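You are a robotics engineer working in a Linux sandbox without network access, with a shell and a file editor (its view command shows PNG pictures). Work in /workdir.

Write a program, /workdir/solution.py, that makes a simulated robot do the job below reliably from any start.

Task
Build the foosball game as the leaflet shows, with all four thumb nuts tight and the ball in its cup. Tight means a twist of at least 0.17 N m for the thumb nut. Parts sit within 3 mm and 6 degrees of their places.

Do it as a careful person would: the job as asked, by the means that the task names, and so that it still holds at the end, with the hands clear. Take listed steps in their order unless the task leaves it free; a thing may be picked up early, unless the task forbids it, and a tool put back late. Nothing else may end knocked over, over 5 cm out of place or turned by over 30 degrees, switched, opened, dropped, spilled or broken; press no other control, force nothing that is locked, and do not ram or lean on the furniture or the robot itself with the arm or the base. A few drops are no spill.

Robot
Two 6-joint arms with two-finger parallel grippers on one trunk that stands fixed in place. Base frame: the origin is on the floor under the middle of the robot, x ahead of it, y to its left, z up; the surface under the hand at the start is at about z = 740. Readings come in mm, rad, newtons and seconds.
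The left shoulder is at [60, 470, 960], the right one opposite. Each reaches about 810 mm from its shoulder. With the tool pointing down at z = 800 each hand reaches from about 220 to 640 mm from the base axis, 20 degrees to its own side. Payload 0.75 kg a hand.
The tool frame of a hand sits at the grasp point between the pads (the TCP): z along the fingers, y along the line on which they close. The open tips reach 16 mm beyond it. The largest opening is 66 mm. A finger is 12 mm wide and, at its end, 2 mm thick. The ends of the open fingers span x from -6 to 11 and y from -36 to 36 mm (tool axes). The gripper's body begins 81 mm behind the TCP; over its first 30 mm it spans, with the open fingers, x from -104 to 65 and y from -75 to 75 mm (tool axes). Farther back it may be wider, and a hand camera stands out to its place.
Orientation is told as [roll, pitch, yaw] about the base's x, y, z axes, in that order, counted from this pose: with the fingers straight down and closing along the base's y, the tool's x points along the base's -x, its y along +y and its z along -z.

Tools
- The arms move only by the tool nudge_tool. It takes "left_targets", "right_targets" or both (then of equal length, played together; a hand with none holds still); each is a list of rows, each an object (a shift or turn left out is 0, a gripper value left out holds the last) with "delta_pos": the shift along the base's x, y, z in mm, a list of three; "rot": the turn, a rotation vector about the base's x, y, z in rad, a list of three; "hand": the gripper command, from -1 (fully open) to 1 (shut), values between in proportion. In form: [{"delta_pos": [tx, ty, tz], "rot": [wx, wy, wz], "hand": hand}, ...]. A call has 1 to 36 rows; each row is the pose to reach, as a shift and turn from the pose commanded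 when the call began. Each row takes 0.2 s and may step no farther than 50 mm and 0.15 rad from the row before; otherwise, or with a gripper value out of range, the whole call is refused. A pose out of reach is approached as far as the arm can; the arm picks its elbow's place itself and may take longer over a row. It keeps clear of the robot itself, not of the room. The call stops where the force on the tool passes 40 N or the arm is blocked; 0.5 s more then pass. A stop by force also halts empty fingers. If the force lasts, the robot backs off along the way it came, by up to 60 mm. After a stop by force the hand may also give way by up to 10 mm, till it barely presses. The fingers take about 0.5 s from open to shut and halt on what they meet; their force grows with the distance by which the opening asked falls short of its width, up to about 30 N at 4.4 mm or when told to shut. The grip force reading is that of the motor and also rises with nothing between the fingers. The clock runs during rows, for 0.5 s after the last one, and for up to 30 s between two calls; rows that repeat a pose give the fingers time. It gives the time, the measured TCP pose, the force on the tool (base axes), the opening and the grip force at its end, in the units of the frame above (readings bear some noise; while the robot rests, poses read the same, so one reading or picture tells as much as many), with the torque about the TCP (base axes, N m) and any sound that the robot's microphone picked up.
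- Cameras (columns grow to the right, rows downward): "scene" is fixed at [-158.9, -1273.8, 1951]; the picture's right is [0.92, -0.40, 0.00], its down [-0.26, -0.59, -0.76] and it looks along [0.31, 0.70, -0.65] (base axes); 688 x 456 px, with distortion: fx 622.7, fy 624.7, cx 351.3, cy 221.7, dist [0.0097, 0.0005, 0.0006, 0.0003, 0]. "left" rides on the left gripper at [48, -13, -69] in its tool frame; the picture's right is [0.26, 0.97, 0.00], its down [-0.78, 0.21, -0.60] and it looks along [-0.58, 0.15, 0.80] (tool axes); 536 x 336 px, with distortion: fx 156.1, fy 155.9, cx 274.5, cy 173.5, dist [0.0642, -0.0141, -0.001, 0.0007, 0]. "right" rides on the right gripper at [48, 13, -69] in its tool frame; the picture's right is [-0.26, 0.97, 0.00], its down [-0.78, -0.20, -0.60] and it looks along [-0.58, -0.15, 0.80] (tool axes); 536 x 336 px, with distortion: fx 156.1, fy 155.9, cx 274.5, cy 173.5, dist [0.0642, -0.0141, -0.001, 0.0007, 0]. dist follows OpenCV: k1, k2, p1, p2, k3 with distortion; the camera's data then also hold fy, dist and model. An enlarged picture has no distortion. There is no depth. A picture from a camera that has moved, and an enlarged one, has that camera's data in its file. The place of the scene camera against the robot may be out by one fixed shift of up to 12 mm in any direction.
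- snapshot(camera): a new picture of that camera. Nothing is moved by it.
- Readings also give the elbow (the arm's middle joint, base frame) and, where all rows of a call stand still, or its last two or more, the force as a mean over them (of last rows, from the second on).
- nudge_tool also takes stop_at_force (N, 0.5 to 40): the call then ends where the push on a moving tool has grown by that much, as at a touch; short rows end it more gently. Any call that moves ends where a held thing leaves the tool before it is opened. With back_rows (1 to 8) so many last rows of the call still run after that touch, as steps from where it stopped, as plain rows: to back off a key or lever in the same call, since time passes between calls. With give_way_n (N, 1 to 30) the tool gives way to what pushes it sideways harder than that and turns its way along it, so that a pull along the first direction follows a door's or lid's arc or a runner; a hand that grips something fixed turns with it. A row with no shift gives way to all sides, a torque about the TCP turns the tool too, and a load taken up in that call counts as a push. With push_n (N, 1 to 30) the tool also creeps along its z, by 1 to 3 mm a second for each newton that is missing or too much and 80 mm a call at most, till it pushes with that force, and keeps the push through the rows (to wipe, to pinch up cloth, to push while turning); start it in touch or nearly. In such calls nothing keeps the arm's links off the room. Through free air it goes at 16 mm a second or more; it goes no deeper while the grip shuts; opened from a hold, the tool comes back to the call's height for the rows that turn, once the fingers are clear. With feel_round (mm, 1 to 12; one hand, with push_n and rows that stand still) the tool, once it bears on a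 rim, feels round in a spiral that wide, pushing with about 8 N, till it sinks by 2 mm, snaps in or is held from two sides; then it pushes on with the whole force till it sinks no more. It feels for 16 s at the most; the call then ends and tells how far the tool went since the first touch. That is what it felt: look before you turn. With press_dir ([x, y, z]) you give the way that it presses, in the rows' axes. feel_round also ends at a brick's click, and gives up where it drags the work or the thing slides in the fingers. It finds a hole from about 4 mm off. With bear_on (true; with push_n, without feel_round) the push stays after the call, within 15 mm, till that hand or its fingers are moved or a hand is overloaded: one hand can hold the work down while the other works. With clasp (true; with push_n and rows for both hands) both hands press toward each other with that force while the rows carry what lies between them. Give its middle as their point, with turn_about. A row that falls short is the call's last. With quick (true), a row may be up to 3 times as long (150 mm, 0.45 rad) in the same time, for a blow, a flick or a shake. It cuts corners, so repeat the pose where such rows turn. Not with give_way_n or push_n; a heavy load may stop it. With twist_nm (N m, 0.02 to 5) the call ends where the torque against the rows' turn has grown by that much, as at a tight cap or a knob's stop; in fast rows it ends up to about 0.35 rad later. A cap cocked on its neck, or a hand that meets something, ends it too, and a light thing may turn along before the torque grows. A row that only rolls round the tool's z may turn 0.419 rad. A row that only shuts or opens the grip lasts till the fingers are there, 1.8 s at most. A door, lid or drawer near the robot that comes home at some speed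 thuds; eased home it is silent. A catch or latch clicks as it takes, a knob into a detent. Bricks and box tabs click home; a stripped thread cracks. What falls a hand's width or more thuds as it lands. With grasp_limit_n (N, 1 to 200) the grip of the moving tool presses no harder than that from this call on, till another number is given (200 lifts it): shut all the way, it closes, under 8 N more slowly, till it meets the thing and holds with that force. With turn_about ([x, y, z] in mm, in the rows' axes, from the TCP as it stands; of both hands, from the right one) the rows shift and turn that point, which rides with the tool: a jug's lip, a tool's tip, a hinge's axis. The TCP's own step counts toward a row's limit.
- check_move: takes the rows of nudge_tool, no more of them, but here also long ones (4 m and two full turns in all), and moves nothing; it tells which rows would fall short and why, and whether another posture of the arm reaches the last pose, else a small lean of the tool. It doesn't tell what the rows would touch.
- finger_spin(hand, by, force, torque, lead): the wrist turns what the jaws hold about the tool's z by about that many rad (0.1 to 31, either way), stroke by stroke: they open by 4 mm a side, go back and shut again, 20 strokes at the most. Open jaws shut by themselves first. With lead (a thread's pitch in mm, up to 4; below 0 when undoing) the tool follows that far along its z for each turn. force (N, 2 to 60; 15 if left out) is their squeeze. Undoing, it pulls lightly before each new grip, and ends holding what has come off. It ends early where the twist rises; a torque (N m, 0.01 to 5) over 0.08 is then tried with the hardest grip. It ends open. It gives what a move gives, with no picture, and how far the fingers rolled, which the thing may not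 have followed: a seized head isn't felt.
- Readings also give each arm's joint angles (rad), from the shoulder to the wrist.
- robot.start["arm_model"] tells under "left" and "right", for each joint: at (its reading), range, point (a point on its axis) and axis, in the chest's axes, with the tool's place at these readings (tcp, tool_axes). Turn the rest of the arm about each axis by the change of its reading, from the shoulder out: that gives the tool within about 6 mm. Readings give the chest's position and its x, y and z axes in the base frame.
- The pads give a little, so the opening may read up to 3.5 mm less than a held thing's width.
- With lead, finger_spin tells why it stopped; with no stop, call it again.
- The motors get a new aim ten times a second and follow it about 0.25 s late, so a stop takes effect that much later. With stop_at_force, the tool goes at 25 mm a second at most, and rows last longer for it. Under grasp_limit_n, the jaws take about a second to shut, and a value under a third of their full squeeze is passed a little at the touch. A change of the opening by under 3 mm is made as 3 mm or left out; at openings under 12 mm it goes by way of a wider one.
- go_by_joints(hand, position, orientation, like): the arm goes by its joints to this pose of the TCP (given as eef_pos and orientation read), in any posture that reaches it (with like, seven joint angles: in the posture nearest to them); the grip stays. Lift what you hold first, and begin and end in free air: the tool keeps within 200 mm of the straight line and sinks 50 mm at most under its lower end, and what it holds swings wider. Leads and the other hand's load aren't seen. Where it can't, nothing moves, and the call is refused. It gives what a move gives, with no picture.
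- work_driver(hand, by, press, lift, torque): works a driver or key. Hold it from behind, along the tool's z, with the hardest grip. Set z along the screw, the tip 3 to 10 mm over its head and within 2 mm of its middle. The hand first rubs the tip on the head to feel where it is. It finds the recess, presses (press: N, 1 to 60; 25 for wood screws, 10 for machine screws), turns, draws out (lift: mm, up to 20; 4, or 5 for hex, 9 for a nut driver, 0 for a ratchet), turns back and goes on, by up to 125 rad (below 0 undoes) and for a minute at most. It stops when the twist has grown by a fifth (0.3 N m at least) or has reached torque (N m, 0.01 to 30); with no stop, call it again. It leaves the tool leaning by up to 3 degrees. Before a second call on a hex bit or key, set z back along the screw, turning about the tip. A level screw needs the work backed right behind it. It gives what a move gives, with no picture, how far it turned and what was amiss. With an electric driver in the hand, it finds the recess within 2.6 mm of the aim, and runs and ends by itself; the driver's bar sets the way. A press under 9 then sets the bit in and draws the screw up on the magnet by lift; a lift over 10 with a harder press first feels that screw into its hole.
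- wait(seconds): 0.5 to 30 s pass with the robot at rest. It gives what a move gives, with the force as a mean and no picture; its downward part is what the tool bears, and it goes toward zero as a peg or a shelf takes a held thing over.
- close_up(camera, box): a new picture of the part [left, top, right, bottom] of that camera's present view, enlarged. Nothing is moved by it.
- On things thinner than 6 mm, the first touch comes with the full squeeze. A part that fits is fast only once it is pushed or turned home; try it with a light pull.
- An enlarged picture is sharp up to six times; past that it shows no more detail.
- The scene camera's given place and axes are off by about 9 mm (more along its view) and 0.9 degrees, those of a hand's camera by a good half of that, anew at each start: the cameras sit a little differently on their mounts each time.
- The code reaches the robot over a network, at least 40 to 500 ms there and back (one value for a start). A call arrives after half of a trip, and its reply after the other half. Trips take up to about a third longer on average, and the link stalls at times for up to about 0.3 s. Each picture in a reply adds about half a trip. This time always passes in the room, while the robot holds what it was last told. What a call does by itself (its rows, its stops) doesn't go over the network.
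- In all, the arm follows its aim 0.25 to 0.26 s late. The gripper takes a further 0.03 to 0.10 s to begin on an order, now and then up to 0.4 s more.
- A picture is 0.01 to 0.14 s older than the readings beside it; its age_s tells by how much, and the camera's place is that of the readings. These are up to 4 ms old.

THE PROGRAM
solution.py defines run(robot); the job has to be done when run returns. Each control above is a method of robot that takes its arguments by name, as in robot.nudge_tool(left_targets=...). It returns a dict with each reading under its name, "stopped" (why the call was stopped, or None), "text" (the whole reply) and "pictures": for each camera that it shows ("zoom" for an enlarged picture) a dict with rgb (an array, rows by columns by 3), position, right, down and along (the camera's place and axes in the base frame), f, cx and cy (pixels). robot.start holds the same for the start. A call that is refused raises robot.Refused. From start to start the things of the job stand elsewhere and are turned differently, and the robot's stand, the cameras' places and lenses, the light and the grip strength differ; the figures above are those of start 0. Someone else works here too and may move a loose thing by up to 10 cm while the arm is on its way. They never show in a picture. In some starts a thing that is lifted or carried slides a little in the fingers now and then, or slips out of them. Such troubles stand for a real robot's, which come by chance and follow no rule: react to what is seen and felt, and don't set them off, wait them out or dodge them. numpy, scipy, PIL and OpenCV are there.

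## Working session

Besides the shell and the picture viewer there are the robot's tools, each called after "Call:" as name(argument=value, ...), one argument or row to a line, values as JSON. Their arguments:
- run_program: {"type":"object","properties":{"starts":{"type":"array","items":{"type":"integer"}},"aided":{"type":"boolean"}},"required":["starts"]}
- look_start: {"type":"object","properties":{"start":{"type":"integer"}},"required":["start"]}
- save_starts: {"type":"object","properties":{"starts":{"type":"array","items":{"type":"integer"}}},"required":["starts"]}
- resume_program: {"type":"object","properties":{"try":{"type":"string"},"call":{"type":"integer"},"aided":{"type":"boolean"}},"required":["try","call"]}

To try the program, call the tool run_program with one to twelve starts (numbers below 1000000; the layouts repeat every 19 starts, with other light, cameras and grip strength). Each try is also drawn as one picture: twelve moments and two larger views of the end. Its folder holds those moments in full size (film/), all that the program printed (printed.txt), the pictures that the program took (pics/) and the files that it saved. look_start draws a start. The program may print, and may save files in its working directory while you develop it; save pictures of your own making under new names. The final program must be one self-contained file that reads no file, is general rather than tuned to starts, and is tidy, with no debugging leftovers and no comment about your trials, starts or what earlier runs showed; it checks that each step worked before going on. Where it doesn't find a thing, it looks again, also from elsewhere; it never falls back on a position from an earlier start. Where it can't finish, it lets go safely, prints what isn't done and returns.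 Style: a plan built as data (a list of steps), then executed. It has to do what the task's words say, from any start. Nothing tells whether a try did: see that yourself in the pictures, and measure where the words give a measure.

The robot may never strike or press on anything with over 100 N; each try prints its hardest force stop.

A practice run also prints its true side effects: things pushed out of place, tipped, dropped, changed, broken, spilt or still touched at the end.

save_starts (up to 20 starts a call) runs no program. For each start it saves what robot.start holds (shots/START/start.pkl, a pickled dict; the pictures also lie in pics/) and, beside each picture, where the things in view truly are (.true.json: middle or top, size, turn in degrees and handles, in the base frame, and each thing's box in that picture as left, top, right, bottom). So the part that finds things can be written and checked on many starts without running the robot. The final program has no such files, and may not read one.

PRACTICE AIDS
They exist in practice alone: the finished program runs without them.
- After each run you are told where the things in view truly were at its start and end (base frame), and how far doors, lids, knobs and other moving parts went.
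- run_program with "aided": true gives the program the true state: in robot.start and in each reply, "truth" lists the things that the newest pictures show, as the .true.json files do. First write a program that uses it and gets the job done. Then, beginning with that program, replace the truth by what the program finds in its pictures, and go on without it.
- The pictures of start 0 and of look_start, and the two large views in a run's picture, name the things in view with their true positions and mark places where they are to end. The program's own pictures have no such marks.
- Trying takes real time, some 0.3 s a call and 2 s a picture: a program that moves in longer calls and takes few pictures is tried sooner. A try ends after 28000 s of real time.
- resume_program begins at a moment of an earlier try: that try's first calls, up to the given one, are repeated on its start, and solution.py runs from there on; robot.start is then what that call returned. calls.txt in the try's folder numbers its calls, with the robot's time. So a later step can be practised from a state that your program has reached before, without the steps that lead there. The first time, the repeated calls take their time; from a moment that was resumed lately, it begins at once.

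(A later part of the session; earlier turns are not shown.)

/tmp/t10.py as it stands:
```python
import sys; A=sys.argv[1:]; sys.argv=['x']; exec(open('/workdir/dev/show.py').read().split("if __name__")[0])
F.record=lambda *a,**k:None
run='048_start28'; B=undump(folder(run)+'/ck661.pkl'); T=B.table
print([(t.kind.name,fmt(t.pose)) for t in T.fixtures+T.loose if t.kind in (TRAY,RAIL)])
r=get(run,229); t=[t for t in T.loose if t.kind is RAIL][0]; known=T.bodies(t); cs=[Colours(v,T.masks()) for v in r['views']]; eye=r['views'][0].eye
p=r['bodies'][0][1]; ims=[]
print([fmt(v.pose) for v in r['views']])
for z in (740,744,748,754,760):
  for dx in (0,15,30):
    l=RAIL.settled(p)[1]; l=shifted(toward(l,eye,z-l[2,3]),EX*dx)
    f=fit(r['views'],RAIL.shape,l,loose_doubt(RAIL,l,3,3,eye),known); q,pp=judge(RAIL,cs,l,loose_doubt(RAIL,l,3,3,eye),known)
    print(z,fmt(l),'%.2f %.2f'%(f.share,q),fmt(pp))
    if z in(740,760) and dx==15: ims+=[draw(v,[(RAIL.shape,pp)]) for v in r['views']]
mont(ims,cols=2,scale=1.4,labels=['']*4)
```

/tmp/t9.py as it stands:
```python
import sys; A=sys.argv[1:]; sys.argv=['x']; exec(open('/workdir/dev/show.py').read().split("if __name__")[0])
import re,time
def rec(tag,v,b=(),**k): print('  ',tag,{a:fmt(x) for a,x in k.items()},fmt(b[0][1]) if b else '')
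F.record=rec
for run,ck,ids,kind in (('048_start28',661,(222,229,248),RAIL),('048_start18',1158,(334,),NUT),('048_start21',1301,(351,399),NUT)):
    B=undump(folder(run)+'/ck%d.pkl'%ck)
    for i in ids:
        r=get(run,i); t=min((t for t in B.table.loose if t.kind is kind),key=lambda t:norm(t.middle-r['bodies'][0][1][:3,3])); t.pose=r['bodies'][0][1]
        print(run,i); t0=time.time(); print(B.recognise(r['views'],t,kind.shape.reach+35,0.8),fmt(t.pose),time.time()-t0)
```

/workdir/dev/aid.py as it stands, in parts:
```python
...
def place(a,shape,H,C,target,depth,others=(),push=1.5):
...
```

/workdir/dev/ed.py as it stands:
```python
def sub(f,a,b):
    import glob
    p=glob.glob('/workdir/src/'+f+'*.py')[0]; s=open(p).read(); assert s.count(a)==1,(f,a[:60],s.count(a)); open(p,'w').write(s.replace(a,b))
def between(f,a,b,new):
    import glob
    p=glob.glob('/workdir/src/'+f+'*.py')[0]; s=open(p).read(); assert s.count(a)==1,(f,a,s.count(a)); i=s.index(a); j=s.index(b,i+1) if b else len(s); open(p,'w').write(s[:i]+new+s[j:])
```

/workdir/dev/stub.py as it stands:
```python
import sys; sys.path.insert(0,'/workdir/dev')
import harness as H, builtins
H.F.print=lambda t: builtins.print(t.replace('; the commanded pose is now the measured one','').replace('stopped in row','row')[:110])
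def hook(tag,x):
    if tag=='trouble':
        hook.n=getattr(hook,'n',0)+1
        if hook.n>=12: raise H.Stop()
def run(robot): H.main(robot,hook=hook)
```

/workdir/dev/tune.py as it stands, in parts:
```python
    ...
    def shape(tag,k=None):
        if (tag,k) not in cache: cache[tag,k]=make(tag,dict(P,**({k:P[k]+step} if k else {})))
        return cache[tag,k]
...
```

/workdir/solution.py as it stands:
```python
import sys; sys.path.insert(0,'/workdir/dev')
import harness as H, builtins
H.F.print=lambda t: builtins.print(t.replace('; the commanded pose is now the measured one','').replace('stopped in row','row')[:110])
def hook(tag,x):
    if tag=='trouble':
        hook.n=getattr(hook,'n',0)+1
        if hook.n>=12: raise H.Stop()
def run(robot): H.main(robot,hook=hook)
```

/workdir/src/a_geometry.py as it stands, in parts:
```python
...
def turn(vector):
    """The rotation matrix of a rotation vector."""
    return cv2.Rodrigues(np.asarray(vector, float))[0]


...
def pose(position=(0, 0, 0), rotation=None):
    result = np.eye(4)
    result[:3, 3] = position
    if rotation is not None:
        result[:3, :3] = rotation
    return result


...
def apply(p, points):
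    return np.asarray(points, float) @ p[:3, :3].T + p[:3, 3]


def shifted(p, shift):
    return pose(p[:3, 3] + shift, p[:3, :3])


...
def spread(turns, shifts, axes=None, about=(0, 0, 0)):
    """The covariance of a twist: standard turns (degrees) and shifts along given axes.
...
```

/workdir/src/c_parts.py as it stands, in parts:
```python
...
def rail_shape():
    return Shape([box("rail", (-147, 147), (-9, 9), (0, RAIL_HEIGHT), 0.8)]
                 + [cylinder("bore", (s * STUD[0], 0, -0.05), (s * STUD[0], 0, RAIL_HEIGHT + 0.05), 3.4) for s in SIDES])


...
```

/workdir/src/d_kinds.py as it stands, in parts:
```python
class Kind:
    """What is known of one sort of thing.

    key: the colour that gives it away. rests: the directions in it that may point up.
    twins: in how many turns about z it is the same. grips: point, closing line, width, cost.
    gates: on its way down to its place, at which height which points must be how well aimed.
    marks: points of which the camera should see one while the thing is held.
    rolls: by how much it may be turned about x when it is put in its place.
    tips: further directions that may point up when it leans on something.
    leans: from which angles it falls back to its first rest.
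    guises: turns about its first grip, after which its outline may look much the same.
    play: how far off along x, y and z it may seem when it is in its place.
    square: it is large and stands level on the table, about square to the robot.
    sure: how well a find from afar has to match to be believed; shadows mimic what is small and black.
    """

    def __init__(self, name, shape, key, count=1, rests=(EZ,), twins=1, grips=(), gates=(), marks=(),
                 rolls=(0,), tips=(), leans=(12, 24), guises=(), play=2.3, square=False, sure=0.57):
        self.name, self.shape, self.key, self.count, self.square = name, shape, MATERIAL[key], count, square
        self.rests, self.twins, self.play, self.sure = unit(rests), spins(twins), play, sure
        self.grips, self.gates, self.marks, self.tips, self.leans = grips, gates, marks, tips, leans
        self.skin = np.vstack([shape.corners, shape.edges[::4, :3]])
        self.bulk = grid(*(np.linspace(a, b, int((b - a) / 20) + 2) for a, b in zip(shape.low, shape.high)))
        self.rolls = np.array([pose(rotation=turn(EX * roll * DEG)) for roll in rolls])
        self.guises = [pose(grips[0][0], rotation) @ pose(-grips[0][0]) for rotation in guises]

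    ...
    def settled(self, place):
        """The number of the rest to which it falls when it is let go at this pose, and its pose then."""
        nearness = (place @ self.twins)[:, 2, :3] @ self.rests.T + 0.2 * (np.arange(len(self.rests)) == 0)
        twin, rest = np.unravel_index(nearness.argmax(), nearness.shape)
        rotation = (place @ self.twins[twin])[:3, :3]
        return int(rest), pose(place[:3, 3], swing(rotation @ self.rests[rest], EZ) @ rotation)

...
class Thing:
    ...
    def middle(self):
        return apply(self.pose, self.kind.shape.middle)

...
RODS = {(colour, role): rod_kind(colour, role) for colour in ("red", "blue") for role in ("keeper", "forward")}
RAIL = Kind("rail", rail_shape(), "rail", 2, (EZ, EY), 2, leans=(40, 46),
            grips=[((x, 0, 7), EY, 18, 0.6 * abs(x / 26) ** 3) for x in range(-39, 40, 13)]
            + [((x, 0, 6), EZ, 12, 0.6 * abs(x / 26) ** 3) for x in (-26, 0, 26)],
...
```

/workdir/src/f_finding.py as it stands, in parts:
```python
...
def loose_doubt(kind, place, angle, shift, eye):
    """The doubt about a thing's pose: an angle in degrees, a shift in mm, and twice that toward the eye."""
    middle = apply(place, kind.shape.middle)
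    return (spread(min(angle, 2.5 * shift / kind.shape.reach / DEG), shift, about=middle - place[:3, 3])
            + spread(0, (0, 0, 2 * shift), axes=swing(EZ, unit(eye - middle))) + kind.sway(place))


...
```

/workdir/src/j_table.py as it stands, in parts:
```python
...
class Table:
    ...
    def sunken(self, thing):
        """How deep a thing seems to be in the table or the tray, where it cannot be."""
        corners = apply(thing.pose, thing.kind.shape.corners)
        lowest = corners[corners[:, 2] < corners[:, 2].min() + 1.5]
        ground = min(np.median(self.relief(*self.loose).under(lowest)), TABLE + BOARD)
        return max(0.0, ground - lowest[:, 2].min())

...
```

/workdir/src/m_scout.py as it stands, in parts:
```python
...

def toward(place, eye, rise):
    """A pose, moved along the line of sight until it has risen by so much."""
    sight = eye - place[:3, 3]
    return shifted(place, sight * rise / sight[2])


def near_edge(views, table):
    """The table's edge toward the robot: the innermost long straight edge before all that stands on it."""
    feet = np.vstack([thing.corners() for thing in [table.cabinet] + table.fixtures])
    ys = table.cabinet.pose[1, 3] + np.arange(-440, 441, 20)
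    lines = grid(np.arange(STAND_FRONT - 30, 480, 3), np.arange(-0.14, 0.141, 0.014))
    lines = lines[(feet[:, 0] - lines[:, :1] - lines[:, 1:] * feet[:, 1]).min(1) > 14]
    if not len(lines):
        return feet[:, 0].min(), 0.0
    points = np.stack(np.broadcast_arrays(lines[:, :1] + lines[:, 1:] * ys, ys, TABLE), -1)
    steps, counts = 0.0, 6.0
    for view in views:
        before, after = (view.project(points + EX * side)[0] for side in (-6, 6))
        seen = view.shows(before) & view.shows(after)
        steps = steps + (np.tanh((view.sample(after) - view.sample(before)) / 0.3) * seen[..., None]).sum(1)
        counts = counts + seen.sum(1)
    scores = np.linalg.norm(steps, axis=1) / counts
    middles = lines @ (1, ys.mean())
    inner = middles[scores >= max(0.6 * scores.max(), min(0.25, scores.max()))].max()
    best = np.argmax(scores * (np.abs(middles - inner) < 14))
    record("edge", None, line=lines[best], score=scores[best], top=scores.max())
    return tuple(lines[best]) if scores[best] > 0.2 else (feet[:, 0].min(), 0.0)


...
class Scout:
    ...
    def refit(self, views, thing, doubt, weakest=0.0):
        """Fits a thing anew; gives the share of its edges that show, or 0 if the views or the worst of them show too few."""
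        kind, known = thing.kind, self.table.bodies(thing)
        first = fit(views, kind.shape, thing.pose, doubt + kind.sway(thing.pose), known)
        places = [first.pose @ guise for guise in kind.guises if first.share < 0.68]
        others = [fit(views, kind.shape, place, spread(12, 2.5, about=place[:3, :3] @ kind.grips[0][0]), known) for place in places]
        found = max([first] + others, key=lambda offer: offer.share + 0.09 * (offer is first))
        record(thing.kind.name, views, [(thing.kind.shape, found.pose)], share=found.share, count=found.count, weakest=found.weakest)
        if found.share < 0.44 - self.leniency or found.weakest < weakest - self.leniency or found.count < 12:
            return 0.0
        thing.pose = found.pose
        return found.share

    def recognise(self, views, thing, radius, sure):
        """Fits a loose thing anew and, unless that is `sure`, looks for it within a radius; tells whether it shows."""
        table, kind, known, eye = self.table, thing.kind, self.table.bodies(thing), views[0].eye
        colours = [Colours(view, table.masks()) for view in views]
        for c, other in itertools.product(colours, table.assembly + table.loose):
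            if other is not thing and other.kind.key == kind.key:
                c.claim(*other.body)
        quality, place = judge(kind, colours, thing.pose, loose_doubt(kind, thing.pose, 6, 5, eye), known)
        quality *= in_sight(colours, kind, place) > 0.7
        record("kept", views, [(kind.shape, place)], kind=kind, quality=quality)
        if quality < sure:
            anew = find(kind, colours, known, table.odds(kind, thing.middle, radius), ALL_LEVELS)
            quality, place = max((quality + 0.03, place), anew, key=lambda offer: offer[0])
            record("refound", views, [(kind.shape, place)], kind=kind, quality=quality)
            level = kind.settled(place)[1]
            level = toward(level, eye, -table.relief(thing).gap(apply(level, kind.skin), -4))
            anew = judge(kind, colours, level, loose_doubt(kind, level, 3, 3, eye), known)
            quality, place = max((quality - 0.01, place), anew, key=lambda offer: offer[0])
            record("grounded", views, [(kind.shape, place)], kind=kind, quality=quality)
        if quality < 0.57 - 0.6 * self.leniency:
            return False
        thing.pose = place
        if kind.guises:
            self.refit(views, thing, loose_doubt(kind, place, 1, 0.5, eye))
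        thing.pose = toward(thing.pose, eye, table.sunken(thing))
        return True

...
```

View /tmp/m.png

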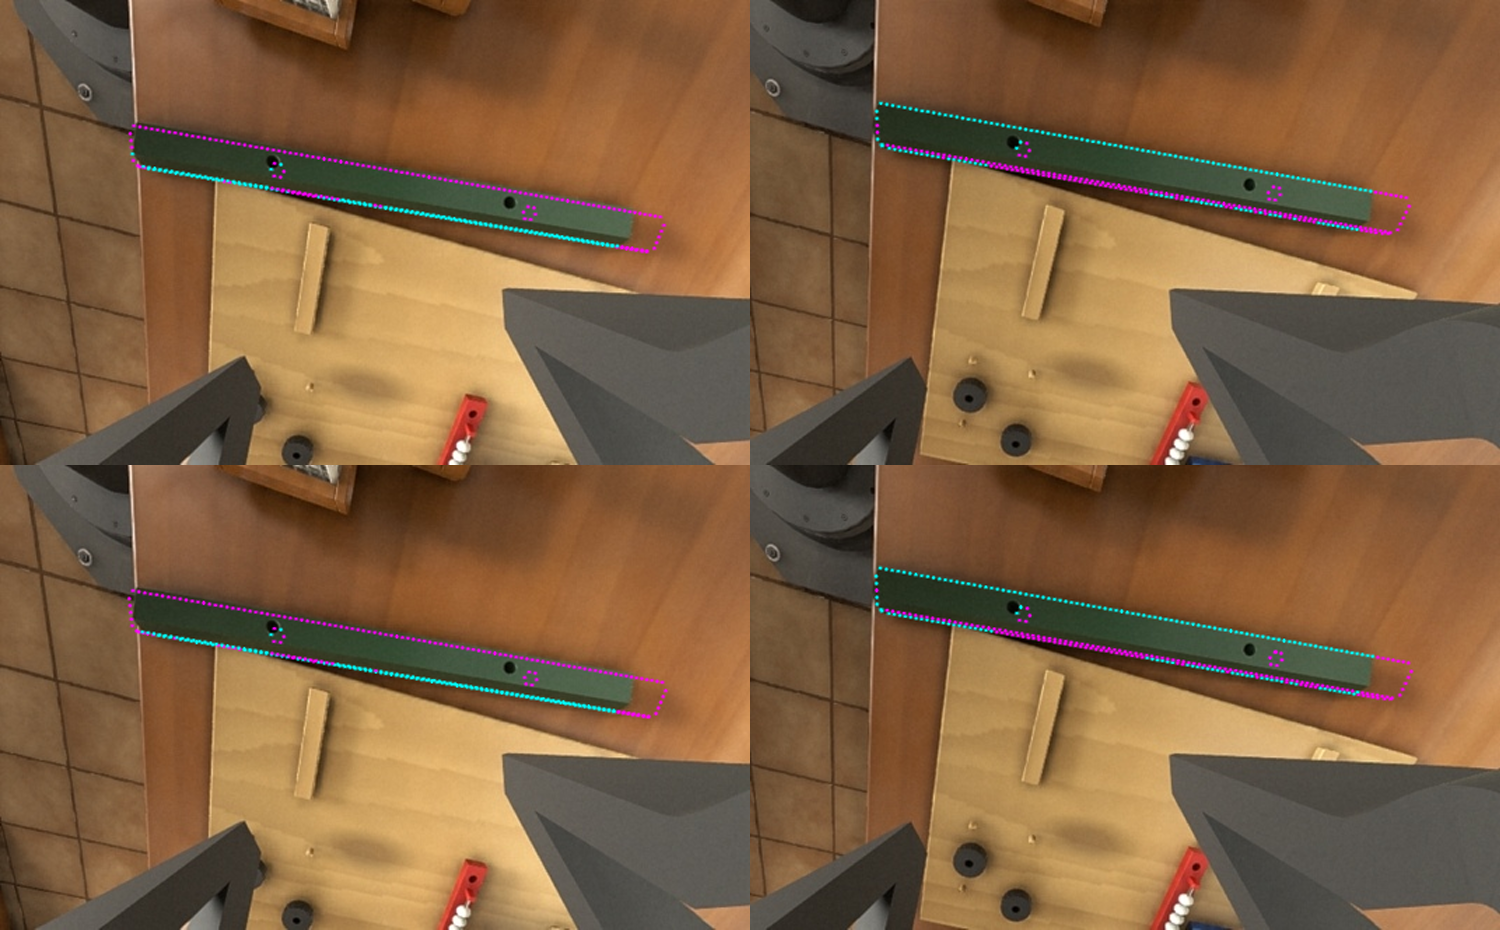

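```bash
cd /workdir && cat > /tmp/e3.py <<'E'
exec(open('/workdir/dev/ed.py').read())
sub('f_','''    middle = apply(place, kind.shape.middle)
    return (spread(min(angle, 2.5 * shift / kind.shape.reach / DEG), shift, about=middle - place[:3, 3])
''','''    middle, halves = apply(place, kind.shape.middle), (kind.shape.high - kind.shape.low) / 2
    angles = np.minimum(angle, 2.5 * shift / np.sqrt(halves @ halves - halves ** 2) / DEG)
    return (spread(angles, shift, place, middle - place[:3, 3])
''')
sub('m_','''spread(12, 2.5, about=place[:3, :3] @ kind.grips[0][0]), known) for place in places]''','''loose_doubt(kind, place, 12, 2.5, views[0].eye), known) for place in places]''')
sub('d_','''    guises: turns about its first grip, after''','''    guises: turns about its middle, after''')
sub('d_','''[pose(grips[0][0], rotation) @ pose(-grips[0][0]) for rotation in guises]''','''[pose(shape.middle, rotation) @ pose(-shape.middle) for rotation in guises]''')
sub('d_','''RAIL = Kind("rail", rail_shape(), "rail", 2, (EZ, EY), 2, leans=(40, 46),
''','''RAIL = Kind("rail", rail_shape(), "rail", 2, (EZ, EY), 2, leans=(40, 46), guises=[turn(EX * s * 22 * DEG) for s in SIDES],
''')
E
python3 /tmp/e3.py; grep -n "self.reach\|self.middle\|self.slender" src/b_solids.py; python3 /tmp/t9.py; python3 /tmp/t10.py | cut -c1-100
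```

```text
118:        self.middle, self.reach = (self.low + self.high) / 2, np.linalg.norm(self.corners, axis=1).max()
119:        self.slender = np.ptp(self.corners[:, 0]) > 4 * np.ptp(self.corners[:, 1:], axis=0).max()
048_start28 222
   kept {'kind': 'rail', 'quality': '0.63'} (484.1,-204.9,761.0|-175 t4)
   refound {'kind': 'rail', 'quality': '0.69'} (478.2,-205.6,758.2|5 t7)
   grounded {'kind': 'rail', 'quality': '0.68'} (478.2,-205.6,758.2|5 t7)
   rail {'share': '0.79', 'count': '460.20', 'weakest': '0.78'} (491.5,-205.1,742.7|5 t28)
True (491.5,-205.2,748.2|5 t28) 2.261481285095215
048_start28 229
   kept {'kind': 'rail', 'quality': '0.63'} (482.2,-205.1,762.6|-175 t5)
   refound {'kind': 'rail', 'quality': '0.70'} (525.4,-202.2,744.6|5 t23)
   grounded {'kind': 'rail', 'quality': '0.69'} (525.4,-202.2,744.6|5 t23)
   rail {'share': '0.62', 'count': '476.90', 'weakest': '0.61'} (525.4,-202.1,745.2|5 t25)
True (525.2,-202.1,746.7|5 t25) 2.087491989135742
048_start28 248
   kept {'kind': 'rail', 'quality': '0.63'} (482.4,-204.9,762.0|-175 t5)
   refound {'kind': 'rail', 'quality': '0.73'} (478.7,-202.9,759.7|5 t6)
   grounded {'kind': 'rail', 'quality': '0.72'} (478.7,-202.9,759.7|5 t6)
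   rail {'share': '0.74', 'count': '476.20', 'weakest': '0.73'} (486.7,-205.9,747.9|5 t29)
True (486.7,-205.9,747.9|5 t29) 2.0593245029449463
048_start18 334
   kept {'kind': 'thumb nut', 'quality': '0.61'} (378.8,-472.8,751.7|62 t89)
   refound {'kind': 'thumb nut', 'quality': '0.69'} (378.8,-472.5,751.2|86 t90)
   grounded {'kind': 'thumb nut', 'quality': '0.68'} (378.8,-472.5,751.2|86 t90)
   thumb nut {'share': '0.72', 'count': '164.40', 'weakest': '0.71'} (375.2,-452.5,751.5|-170 t89)
True (375.2,-452.5,752.1|-170 t89) 1.587148666381836
048_start21 351
   kept {'kind': 'thumb nut', 'quality': '0.71'} (259.9,-460.6,744.6|165 t58)
   refound {'kind': 'thumb nut', 'quality': '0.83'} (267.6,-458.3,740.2|-13 t7)
   grounded {'kind': 'thumb nut', 'quality': '0.82'} (267.6,-458.3,740.2|-13 t7)
   thumb nut {'share': '0.72', 'count': '73.00', 'weakest': '0.72'} (267.5,-458.1,740.0|-13 t7)
True (267.5,-457.9,740.9|-13 t7) 1.0500240325927734
048_start21 399
   kept {'kind': 'thumb nut', 'quality': '0.59'} (719.1,-424.8,751.1|143 t89)
   refound {'kind': 'thumb nut', 'quality': '0.62'} (719.1,-424.8,751.1|143 t89)
   grounded {'kind': 'thumb nut', 'quality': '0.61'} (719.1,-424.8,751.1|143 t89)
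   thumb nut {'share': '0.60', 'count': '145.40', 'weakest': '0.61'} (719.1,-424.8,751.2|144 t89)
True (718.9,-424.9,752.1|144 t89) 1.4962050914764404
[('tray', '(545.5,-331.8,740.3|-1 t0)'), ('rail', '(486.0,-243.0,753.7|-4 t3)')]
['(487.0,-204.8,1022.9|13 t30)', '(448.1,-225.1,1027.3|13 t30)']
740 (482.1,-205.1,740.0|-175 t0) 0.51 0.63 (482.5,-204.8,761.2|-175 t3)
740 (497.1,-205.1,740.0|-175 t0) 0.50 0.63 (499.7,-203.3,760.8|-175 t4)
740 (512.1,-205.1,740.0|-175 t0) 0.49 0.61 (505.7,-202.9,763.1|-175 t3)
744 (482.2,-205.1,744.0|-175 t0) 0.51 0.63 (482.4,-204.8,761.6|-175 t3)
744 (497.2,-205.1,744.0|-175 t0) 0.50 0.63 (499.7,-203.3,761.1|-175 t4)
744 (512.2,-205.1,744.0|-175 t0) 0.49 0.61 (506.0,-202.8,763.4|-175 t3)
748 (482.2,-205.1,748.0|-175 t0) 0.51 0.63 (482.4,-204.9,761.9|-175 t3)
748 (497.2,-205.1,748.0|-175 t0) 0.50 0.63 (499.8,-203.3,761.4|-175 t4)
748 (512.2,-205.1,748.0|-175 t0) 0.49 0.61 (506.2,-202.8,763.8|-175 t3)
754 (482.3,-205.1,754.0|-175 t0) 0.51 0.63 (482.3,-204.9,762.4|-175 t3)
754 (497.3,-205.1,754.0|-175 t0) 0.50 0.62 (493.4,-203.9,762.7|-175 t3)
754 (512.3,-205.1,754.0|-175 t0) 0.48 0.61 (506.8,-202.8,764.3|-175 t3)
760 (482.4,-205.1,760.0|-175 t0) 0.51 0.63 (482.2,-204.9,763.0|-175 t3)
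760 (497.4,-205.1,760.0|-175 t0) 0.50 0.63 (500.0,-203.3,762.2|-175 t4)
760 (512.4,-205.1,760.0|-175 t0) 0.48 0.60 (507.2,-202.8,764.7|-175 t3)
```

```bash
cd /workdir && cat > /tmp/e4.py <<'E'
exec(open('/workdir/dev/ed.py').read())
between('m_','''            level = kind.settled(place)[1]
''','''        if quality < 0.57''','')
sub('m_','''            self.refit(views, thing, loose_doubt(kind, place, 1, 0.5, eye))
        thing.pose = toward(thing.pose, eye, table.sunken(thing))
''','''            self.refit(views, thing, loose_doubt(kind, place, 1, 0.5, eye) + spread(0, EX * 12 * kind.shape.slender, place))
        thing.pose = shifted(thing.pose, (eye - thing.middle) * table.sunken(thing) / (eye[2] - thing.middle[2]))
''')
between('m_','def toward(','def near_edge','')
E
python3 /tmp/e4.py;  python3 /tmp/t9.py | head -16; sed -n '/def recognise/,/def inspect/p' src/m_scout.py
```

```text
048_start28 222
   kept {'kind': 'rail', 'quality': '0.63'} (484.1,-204.9,761.0|-175 t4)
   refound {'kind': 'rail', 'quality': '0.69'} (478.2,-205.6,758.2|5 t7)
   rail {'share': '0.80', 'count': '468.20', 'weakest': '0.79'} (491.9,-205.1,742.8|5 t28)
True (491.9,-205.2,747.4|5 t28) 1.9836137294769287
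048_start28 229
   kept {'kind': 'rail', 'quality': '0.63'} (482.2,-205.1,762.6|-175 t5)
   refound {'kind': 'rail', 'quality': '0.70'} (525.4,-202.2,744.6|5 t23)
   rail {'share': '0.78', 'count': '473.20', 'weakest': '0.77'} (493.4,-204.9,744.7|5 t25)
True (493.4,-204.9,745.8|5 t25) 1.708693265914917
048_start28 248
   kept {'kind': 'rail', 'quality': '0.63'} (482.4,-204.9,762.0|-175 t5)
   refound {'kind': 'rail', 'quality': '0.73'} (478.7,-202.9,759.7|5 t6)
   rail {'share': '0.79', 'count': '477.20', 'weakest': '0.79'} (491.0,-205.4,745.7|5 t28)
True (491.0,-205.4,745.7|5 t28) 1.838641881942749
048_start18 334
    def recognise(self, views, thing, radius, sure):
        """Fits a loose thing anew and, unless that is `sure`, looks for it within a radius; tells whether it shows."""
        table, kind, known, eye = self.table, thing.kind, self.table.bodies(thing), views[0].eye
        colours = [Colours(view, table.masks()) for view in views]
        for c, other in itertools.product(colours, table.assembly + table.loose):
            if other is not thing and other.kind.key == kind.key:
                c.claim(*other.body)
        quality, place = judge(kind, colours, thing.pose, loose_doubt(kind, thing.pose, 6, 5, eye), known)
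        quality *= in_sight(colours, kind, place) > 0.7
        record("kept", views, [(kind.shape, place)], kind=kind, quality=quality)
        if quality < sure:
            anew = find(kind, colours, known, table.odds(kind, thing.middle, radius), ALL_LEVELS)
            quality, place = max((quality + 0.03, place), anew, key=lambda offer: offer[0])
            record("refound", views, [(kind.shape, place)], kind=kind, quality=quality)
        if quality < 0.57 - 0.6 * self.leniency:
            return False
        thing.pose = place
        if kind.guises:
            self.refit(views, thing, loose_doubt(kind, place, 1, 0.5, eye) + spread(0, EX * 12 * kind.shape.slender, place))
        thing.pose = shifted(thing.pose, (eye - thing.middle) * table.sunken(thing) / (eye[2] - thing.middle[2]))
        return True

    def inspect(self, thing):
```

```bash
cd /workdir && cat src/l_station.py; cat dev/harness.py
```

```text
# ---------------------------------------------------------------- where the cabinet should stand
#
# The arms don't reach every seat where the cabinet first stands, so a hand draws it by a stud or pin.
# A station is the cabinet's centre, as a complex number, and its yaw.

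TOW_STEP, TOW_REACH, TOW_RADIUS = 15.0, 655.0, 150.0
NUT_GRIP = 20.0


def flat(points):
    return points[..., 0] + 1j * points[..., 1]


def station_of(place):
    return np.array([flat(place[:3, 3])]), np.array([yaw_of(place)])


def towed(centres, yaws, pins, shifts):
    """The stations after pins are drawn by small shifts: the cabinet trails behind them on its feet."""
    levers = pins * np.exp(1j * yaws)
    turned = yaws + (levers.conjugate() * shifts).imag / (TOW_RADIUS ** 2 + np.abs(levers) ** 2)
    return centres + levers + shifts - pins * np.exp(1j * turned), turned


@functools.lru_cache(maxsize=None)
def ways_into(step):
    """The grasps, tool poses in the cabinet's frame and costs with which a step's thing can be seated."""
    frame = flat_pose(500, 0, TABLE)
    there = [(s.kind.shape, frame @ s.seat) for s in PLAN if s.stage <= step.stage and s is not step]
    grasps = grasps_of(step.kind)
    relief = Relief([(CABINET, frame)] + there)
    grasp, tools, costs = Ends(None, grasps, *seatings(step.kind, frame @ step.release), relief, steepest=STEEP).all
    good = np.isfinite(costs)
    return grasp[good], inverse(frame) @ tools[good], (costs + grasps.costs[grasp])[good]


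class Need:
    """What one piece of work costs at each station.

    It is done at a point; its options are (arm, wrists, costs), all in the cabinet's frame.
    `margin` is the reach to spare that it wants.
    """

    def __init__(self, point, options, margin=4.0):
        self.point, self.options, self.margin = flat(point), [], margin
        for arm, wrists, costs in options:
            order = np.argsort(costs)
            kept = order[np.unique(np.rint(wrists[order, :2] / 22), axis=0, return_index=True)[1]]
            kept = kept[costs[kept] < costs.min(initial=np.inf) + 7]
            self.options.append((arm.link, wrists[kept], costs[kept]))

    @classmethod
    def to_seat(cls, step, arms, table, relay_cost, margin):
        grasp, tools, costs = ways_into(step)
        kind, options = step.kind, []
        relay = np.full(len(grasps_of(kind).tools), relay_cost + (7 if kind.shape.slender else 2))
        scenes = [(*takings(thing), table.relief(thing)) for thing in table.loose if thing.kind is kind]
        for arm in arms:
            picks = np.min([relay] + [Ends(arm, grasps_of(kind), *scene).cost for scene in scenes], axis=0)
            options.append((arm, arm.link.wrist(tools) + EZ * 27, costs + picks[grasp]))
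        return cls(step.seat[:3, 3], options, margin)

    @classmethod
    def to_take(cls, thing, arms, table):
        """For a thing that is in the cabinet."""
        _, tools, costs = Ends(None, grasps_of(thing.kind), *takings(thing), table.relief(thing)).all
        local, good = inverse(table.cabinet.pose), np.isfinite(costs)
        return cls(apply(local, thing.middle), [(arm, arm.link.wrist(local @ tools[good]) + EZ * 27, 0.5 * costs[good]) for arm in arms])

    @classmethod
    def to_tighten(cls, step, arms):
        point = step.seat[:3, 3]
        return cls(point, [(arm, point[None] + EZ * (NUT_GRIP + arm.link.hand), np.zeros(1)) for arm in arms])

    def cost(self, centres, yaws):
        best = np.full(len(centres), np.inf)
        for link, wrists, costs in self.options:
            across = np.abs(centres[:, None] + np.exp(1j * yaws)[:, None] * flat(wrists) - flat(link.shoulder))
            spare = link.longest - np.hypot(across, TABLE + wrists[:, 2] - link.shoulder[2])
            prices = np.interp(spare, (-400, -3, 0.3 * self.margin, self.margin, self.margin + 15), (100, 25, 7, 1.2, 0))
            best = np.minimum(best, (costs + prices).min(1, initial=100))
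        return best + np.interp((centres + np.exp(1j * yaws) * self.point).real - STAND_FRONT, (0, 58, 68), (40, 14, 0))


class Berth:
    """What it costs that the cabinet leaves a hand too little room round a loose thing."""

    def __init__(self, thing):
        self.points = flat(thing.corners())

    def cost(self, centres, yaws):
        local = (self.points - centres[:, None]) * np.exp(-1j * yaws)[:, None]
        gaps = np.hypot(np.maximum(np.abs(local.real) - 150, 0), np.maximum(np.abs(local.imag) - 85, 0))
        return np.interp(gaps.min(1), (0, 110), (12, 0))


def hemmed_in(thing, arms, table):
    """Whether the cabinet keeps the hands from a thing that lies beside it."""
    costs = [min(Ends(arm, grasps_of(thing.kind), *takings(thing), relief).cost.min() for arm in arms)
             for relief in (table.relief(thing), table.relief(thing, *table.assembly))]
    return thing not in table.inside() and costs[0] > costs[1] + 4


class Hazards:
    """What it costs that the cabinet, with its rods, comes near other things or near the table's edge."""

    SIDE = np.r_[np.linspace(-147, 147, 25) + 85j, 147 + 1j * np.linspace(-85, 85, 14), 174 + 1j * np.linspace(-33, 33, 6),
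                 160 + 33j, 160 - 33j]
    FOOT = np.array([147 + 85j, 122 + 85j, 147 + 60j, 122 + 60j])
    OUTLINES = ((5, np.r_[FOOT, -FOOT, FOOT.conj(), -FOOT.conj()]), (13, np.r_[SIDE, -SIDE]), (50, np.array([-10, 10]) - 112j),
                (63, flat(grid((-105, 35), (-160, -140, -120))) * np.array([[1], [-1]])))

    def __init__(self, table):
        heights = table.relief(*table.assembly, *table.loose).layer(0)
        parts = Relief([thing.body for thing in table.loose if thing not in table.inside()]).layer(16)
        heights[parts > Relief([]).layer(16)] = np.inf
        self.edge, self.maps = table.edge, []
        for level, _ in self.OUTLINES:
            clear = (heights < TABLE + level).astype(np.uint8)
            outside, inside = (CELL * cv2.distanceTransform(mask, cv2.DIST_L2, 5) for mask in (clear, 1 - clear))
            self.maps.append(5 * np.exp(-outside / 4) + inside)

    def cost(self, centres, yaws):
        turns, worst = np.exp(1j * yaws)[:, None], []
        for (_, outline), prices in zip(self.OUTLINES, self.maps):
            cells = (centres[:, None] + turns * outline.ravel() - flat(MAP_ORIGIN)) / CELL + (0.5 + 0.5j)
            worst.append(prices[cells.real.astype(int).clip(0, MAP_SIZE[0] - 1), cells.imag.astype(int).clip(0, MAP_SIZE[1] - 1)].max(1))
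        feet = centres[:, None] + turns * flat(block((-134.5, -72.5), (134.5, 72.5)))
        inset = (feet.real - self.edge[0] - self.edge[1] * feet.imag).min(1)
        return np.max(worst, axis=0) + np.interp(inset, (-100, 0, 8, 20), (200, 5, 0.6, 0))


def plan_tow(table, arms, firm, later, made, held, former):
    """The best series of pulls, each as (pin, heading, number of steps); it is empty if the cabinet best stays.

    The firm needs have to be met; for the later ones it could be moved again. The more pulls have been `made`,
    the more another has to gain. `held` is a pin in the hand. The rest of the `former` series stays in the race.
    """
    def burden(centres, yaws):
        return (sum(2 * need.cost(centres, yaws) for need in firm + [hazards])
                + sum(np.interp(need.cost(centres, yaws), (0, 7, 25, 100), (0, 7, 8, 16)) for need in later))

    hazards, tops = Hazards(table), apply(table.cabinet.pose, PINS)
    moves = grid(np.nonzero(table.relief().under(tops) < tops[:, 2] + 1)[0], np.arange(0, 360, 30)).astype(int)
    centres, yaws = station_of(table.cabinet.pose)
    spent, series, seen = np.array([0.4 + 0.15 * made if made else 3.0]), np.zeros((1, 0, 3), int), {}
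    best = burden(centres, yaws)[0] - 0.3, []
    for depth in range(10 if len(moves) else 0):
        pins, headings = np.tile(moves, (len(centres), 1)).T
        centres, yaws, spent, series = (np.repeat(v, len(moves), 0) for v in (centres, yaws, spent, series))
        spent, shifts = spent + (1.0 if depth else 1.0 * (pins != held)), TOW_STEP * np.exp(1j * headings * DEG)
        begin, reached = centres + flat(PINS[pins]) * np.exp(1j * yaws), []
        for count in range(1, 7):
            centres, yaws = towed(centres, yaws, flat(PINS[pins]), shifts)
            farthest = np.min([np.maximum(np.abs(begin - flat(arm.link.shoulder)),
                                         np.abs(begin + count * shifts - flat(arm.link.shoulder))) for arm in arms], axis=0)
            spent = spent + 0.1 + hazards.cost(centres, yaws) + np.where(farthest > TOW_REACH, 1e3, 0)
            reached.append((centres, yaws, spent, np.hstack([series, np.c_[pins, headings, 0 * pins + count][:, None]])))
        centres, yaws, spent, series = map(np.concatenate, zip(*reached))
        cells = np.rint(np.c_[centres.real / 9, centres.imag / 9, yaws / (4 * DEG)]) @ (1, 1e3, 1e6)
        order = np.argsort(spent)
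        order = order[spent[order] < min(best[0], 1e3)]
        loyal = np.nonzero((series == former[:depth + 1]).all((1, 2)))[0].tolist() if depth < len(former) else []
        kept = np.array(loyal + [k for k in order[np.unique(cells[order], return_index=True)[1]] if spent[k] < seen.get(cells[k], 1e3)], int)
        if not len(kept):
            break
        seen.update(zip(cells[kept], spent[kept]))
        totals = spent[kept] + burden(centres[kept], yaws[kept])
        if totals.min() < best[0]:
            best = totals.min(), series[kept[totals.argmin()]].tolist()
        totals[:len(loyal)] = 0
        kept = kept[np.argsort(totals)[:120]]
        centres, yaws, spent, series = centres[kept], yaws[kept], spent[kept], series[kept]
    record("series", None, total=best[0], series=best[1])
    return best[1]
"""dev runner: loads src as a module, logs record() calls, saves checkpoints, resumes from them"""
import sys,types,pickle,os,time,glob,io,traceback
sys.path.insert(0,'/workdir/dev')
from load import load
F=types.ModuleType('foos'); sys.modules['foos']=F; load(F.__dict__)
import numpy as np, cv2
np.set_printoptions(linewidth=250,suppress=True,precision=2)
def constants():
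    C={}
    for k in F.PARTS+[F.FRAME,F.LEAFLET,F.TRAY,F.RACK,F.PIN]: C['K'+k.name]=k; C['S'+k.name]=k.shape
    for s in F.PLAN: C['P'+s.title]=s
    C['finger']=F.FINGER; C['shadow']=F.FINGER_SHADOW
    return C
class Stop(BaseException): pass
class Robot:
    def __init__(s,robot,n=0): s.r=robot; s.n=n; s.start=robot.start; s.Refused=robot.Refused; s.t=0; s.truth=None; s.last=None
    def __getattr__(s,name):
        def call(**k):
            s.n+=1; r=getattr(s.r,name)(**k); s.t=r.get('time_s',s.t)
            if r.get('truth'): s.truth=r['truth']
            if name=='nudge_tool':
                s.last=r
                L=[l for l in r['text'].split('\n') if not l.startswith(('left_','right_','chest','time_s','truth'))]
                if r['stopped'] or r.get('sound'): log('reply',stopped=r['stopped'],sound=r.get('sound'))
            return r
        return call
R=None; N=[0]; LOG=None; HOOK=None
def dump(obj,path):
    ids={id(v):k for k,v in constants().items()}
    class P(pickle.Pickler):
        def persistent_id(s,o): return 'robot' if isinstance(o,Robot) else ids.get(id(o))
    P(open(path,'wb')).dump(obj)
def undump(path,robot=None):
    C=constants(); C['robot']=robot
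    class U(pickle.Unpickler):
        def persistent_load(s,k): return C[k]
    return U(open(path,'rb')).load()
def fmt(v):
    if isinstance(v,np.ndarray) and v.shape==(4,4): return '(%.1f,%.1f,%.1f|%.0f t%.0f)'%(*v[:3,3],np.degrees(np.arctan2(v[1,0],v[0,0])),np.degrees(np.arccos(min(1,abs(v[2,2])))))
    if isinstance(v,np.ndarray) and v.shape==(6,): return str(v/([F.DEG]*3+[1]*3))
    if isinstance(v,(float,np.floating)): return '%.3f'%v if abs(v)<0.1 else '%.2f'%v
    if isinstance(v,(complex,np.complexfloating)): return '(%.0f,%.0f)'%(v.real,v.imag)
    if isinstance(v,F.Kind): return v.name
    return str(v)
def log(tag,**info):
    LOG.write('c%d t%.0f %s %s\n'%(R.n,R.t,tag,' '.join('%s=%s'%(k,fmt(v)) for k,v in info.items()))); LOG.flush()
AIDED=[False]
def judge(b,final=False):
    """true offsets of the seated parts"""
    if not AIDED[0]: return
    T=R.snapshot(camera='scene').get('truth'); T=T['things'] if isinstance(T,dict) else T
    cab=[t for t in T if 'cabinet' in t['name']]
    if not cab: return
    c=F.flat_pose(*cab[0]['centre'][:2],740,cab[0]['yaw']*F.DEG)@F.pose((0,13.4,0)); out=[]
    for step in b.table.seated:
        want=F.apply(step.seat,step.kind.shape.middle); name={'rail':'side rail','ball':'yellow ball'}.get(step.kind.name,step.kind.name)
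        ts=[(F.apply(F.inverse(c),t['centre'])-want,t) for t in T if t['name']==name]
        if not ts: continue
        d,t=min(ts,key=lambda x:np.linalg.norm(x[0]))
        if np.abs(d).max()>2.2 or t.get('tilt',0)>2: out.append('%s %s t%s'%(step.title,np.rint(d).astype(int).tolist(),t.get('tilt')))
    log('TRUTH',off='; '.join(out))
    if final: print('off:','; '.join(out))
def record(tag,views,bodies=(),**info):
    if tag=='tow': return
    if tag=='checkpoint':
        b=info['builder']; judge(b); dump(b,'ck%d.pkl'%R.n); log('CHECKPOINT',done=len(b.done),cpu=int(time.process_time()))
        if HOOK: HOOK(tag,b)
        return
    if views is not None:
        views=views if isinstance(views,list) else [views]
        for v in views:
            if not hasattr(v,'file'):
                v.file='v%d.jpg'%N[0]; cv2.imwrite('rec/'+v.file,v.rgb[...,::-1],[1,96]); N[0]+=1
        rid=len(os.listdir('rec/i'))
        dump(dict(tag=tag,info=info,bodies=list(bodies),views=[dict(file=v.file,f=v.f,centre=v.centre,pose=v.pose,fingers=v.fingers,tint=v.tint) for v in views]),'rec/i/%d.pkl'%rid)
        info=dict(info,**({'at':bodies[0][1]} if len(bodies) and bodies[0][1] is not None else {})); tag='#%d %s'%(rid,tag)
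    log(tag,**info)
    if HOOK: HOOK(tag,info)
F.record=record
def main(robot,resume=None,hook=None,body=None):
    """resume=(run folder, call)"""
    global R,LOG,HOOK
    os.makedirs('rec/i',exist_ok=True); LOG=open('log.txt','w'); HOOK=hook; R=Robot(robot,resume[1] if resume else 0)
    AIDED[0]='truth' in robot.start; b=None
    try:
        if resume:
            b=undump('/workdir/runs/%s/ck%d.pkl'%resume,R); b.prepare=lambda: b.__dict__.pop('prepare')
            b.table.__dict__.setdefault('phantoms',[])
        else: b=F.Builder(R)
        if body: body(b)
        else:
            b.build(); print('left:',[s.title for s in b.waiting])
    except Stop: print('stopped')
    except Exception: print(traceback.format_exc()[-900:])
    if b is not None: judge(b,True); print('done',len(b.done))
    print('calls',R.n,'t',int(R.t),'cpu',int(time.process_time()))
```

```bash
cd /workdir && cp dev/stub.py solution.py && rm -rf /tmp/src_049 && cp -r src /tmp/src_049 && python3 dev/build.py /tmp/built.py && python3 -m pyflakes /tmp/built.py 2>&1 | head
```

```text
unused const PARTS
3000 lines, longest 146
python3.13: No module named pyflakes
```

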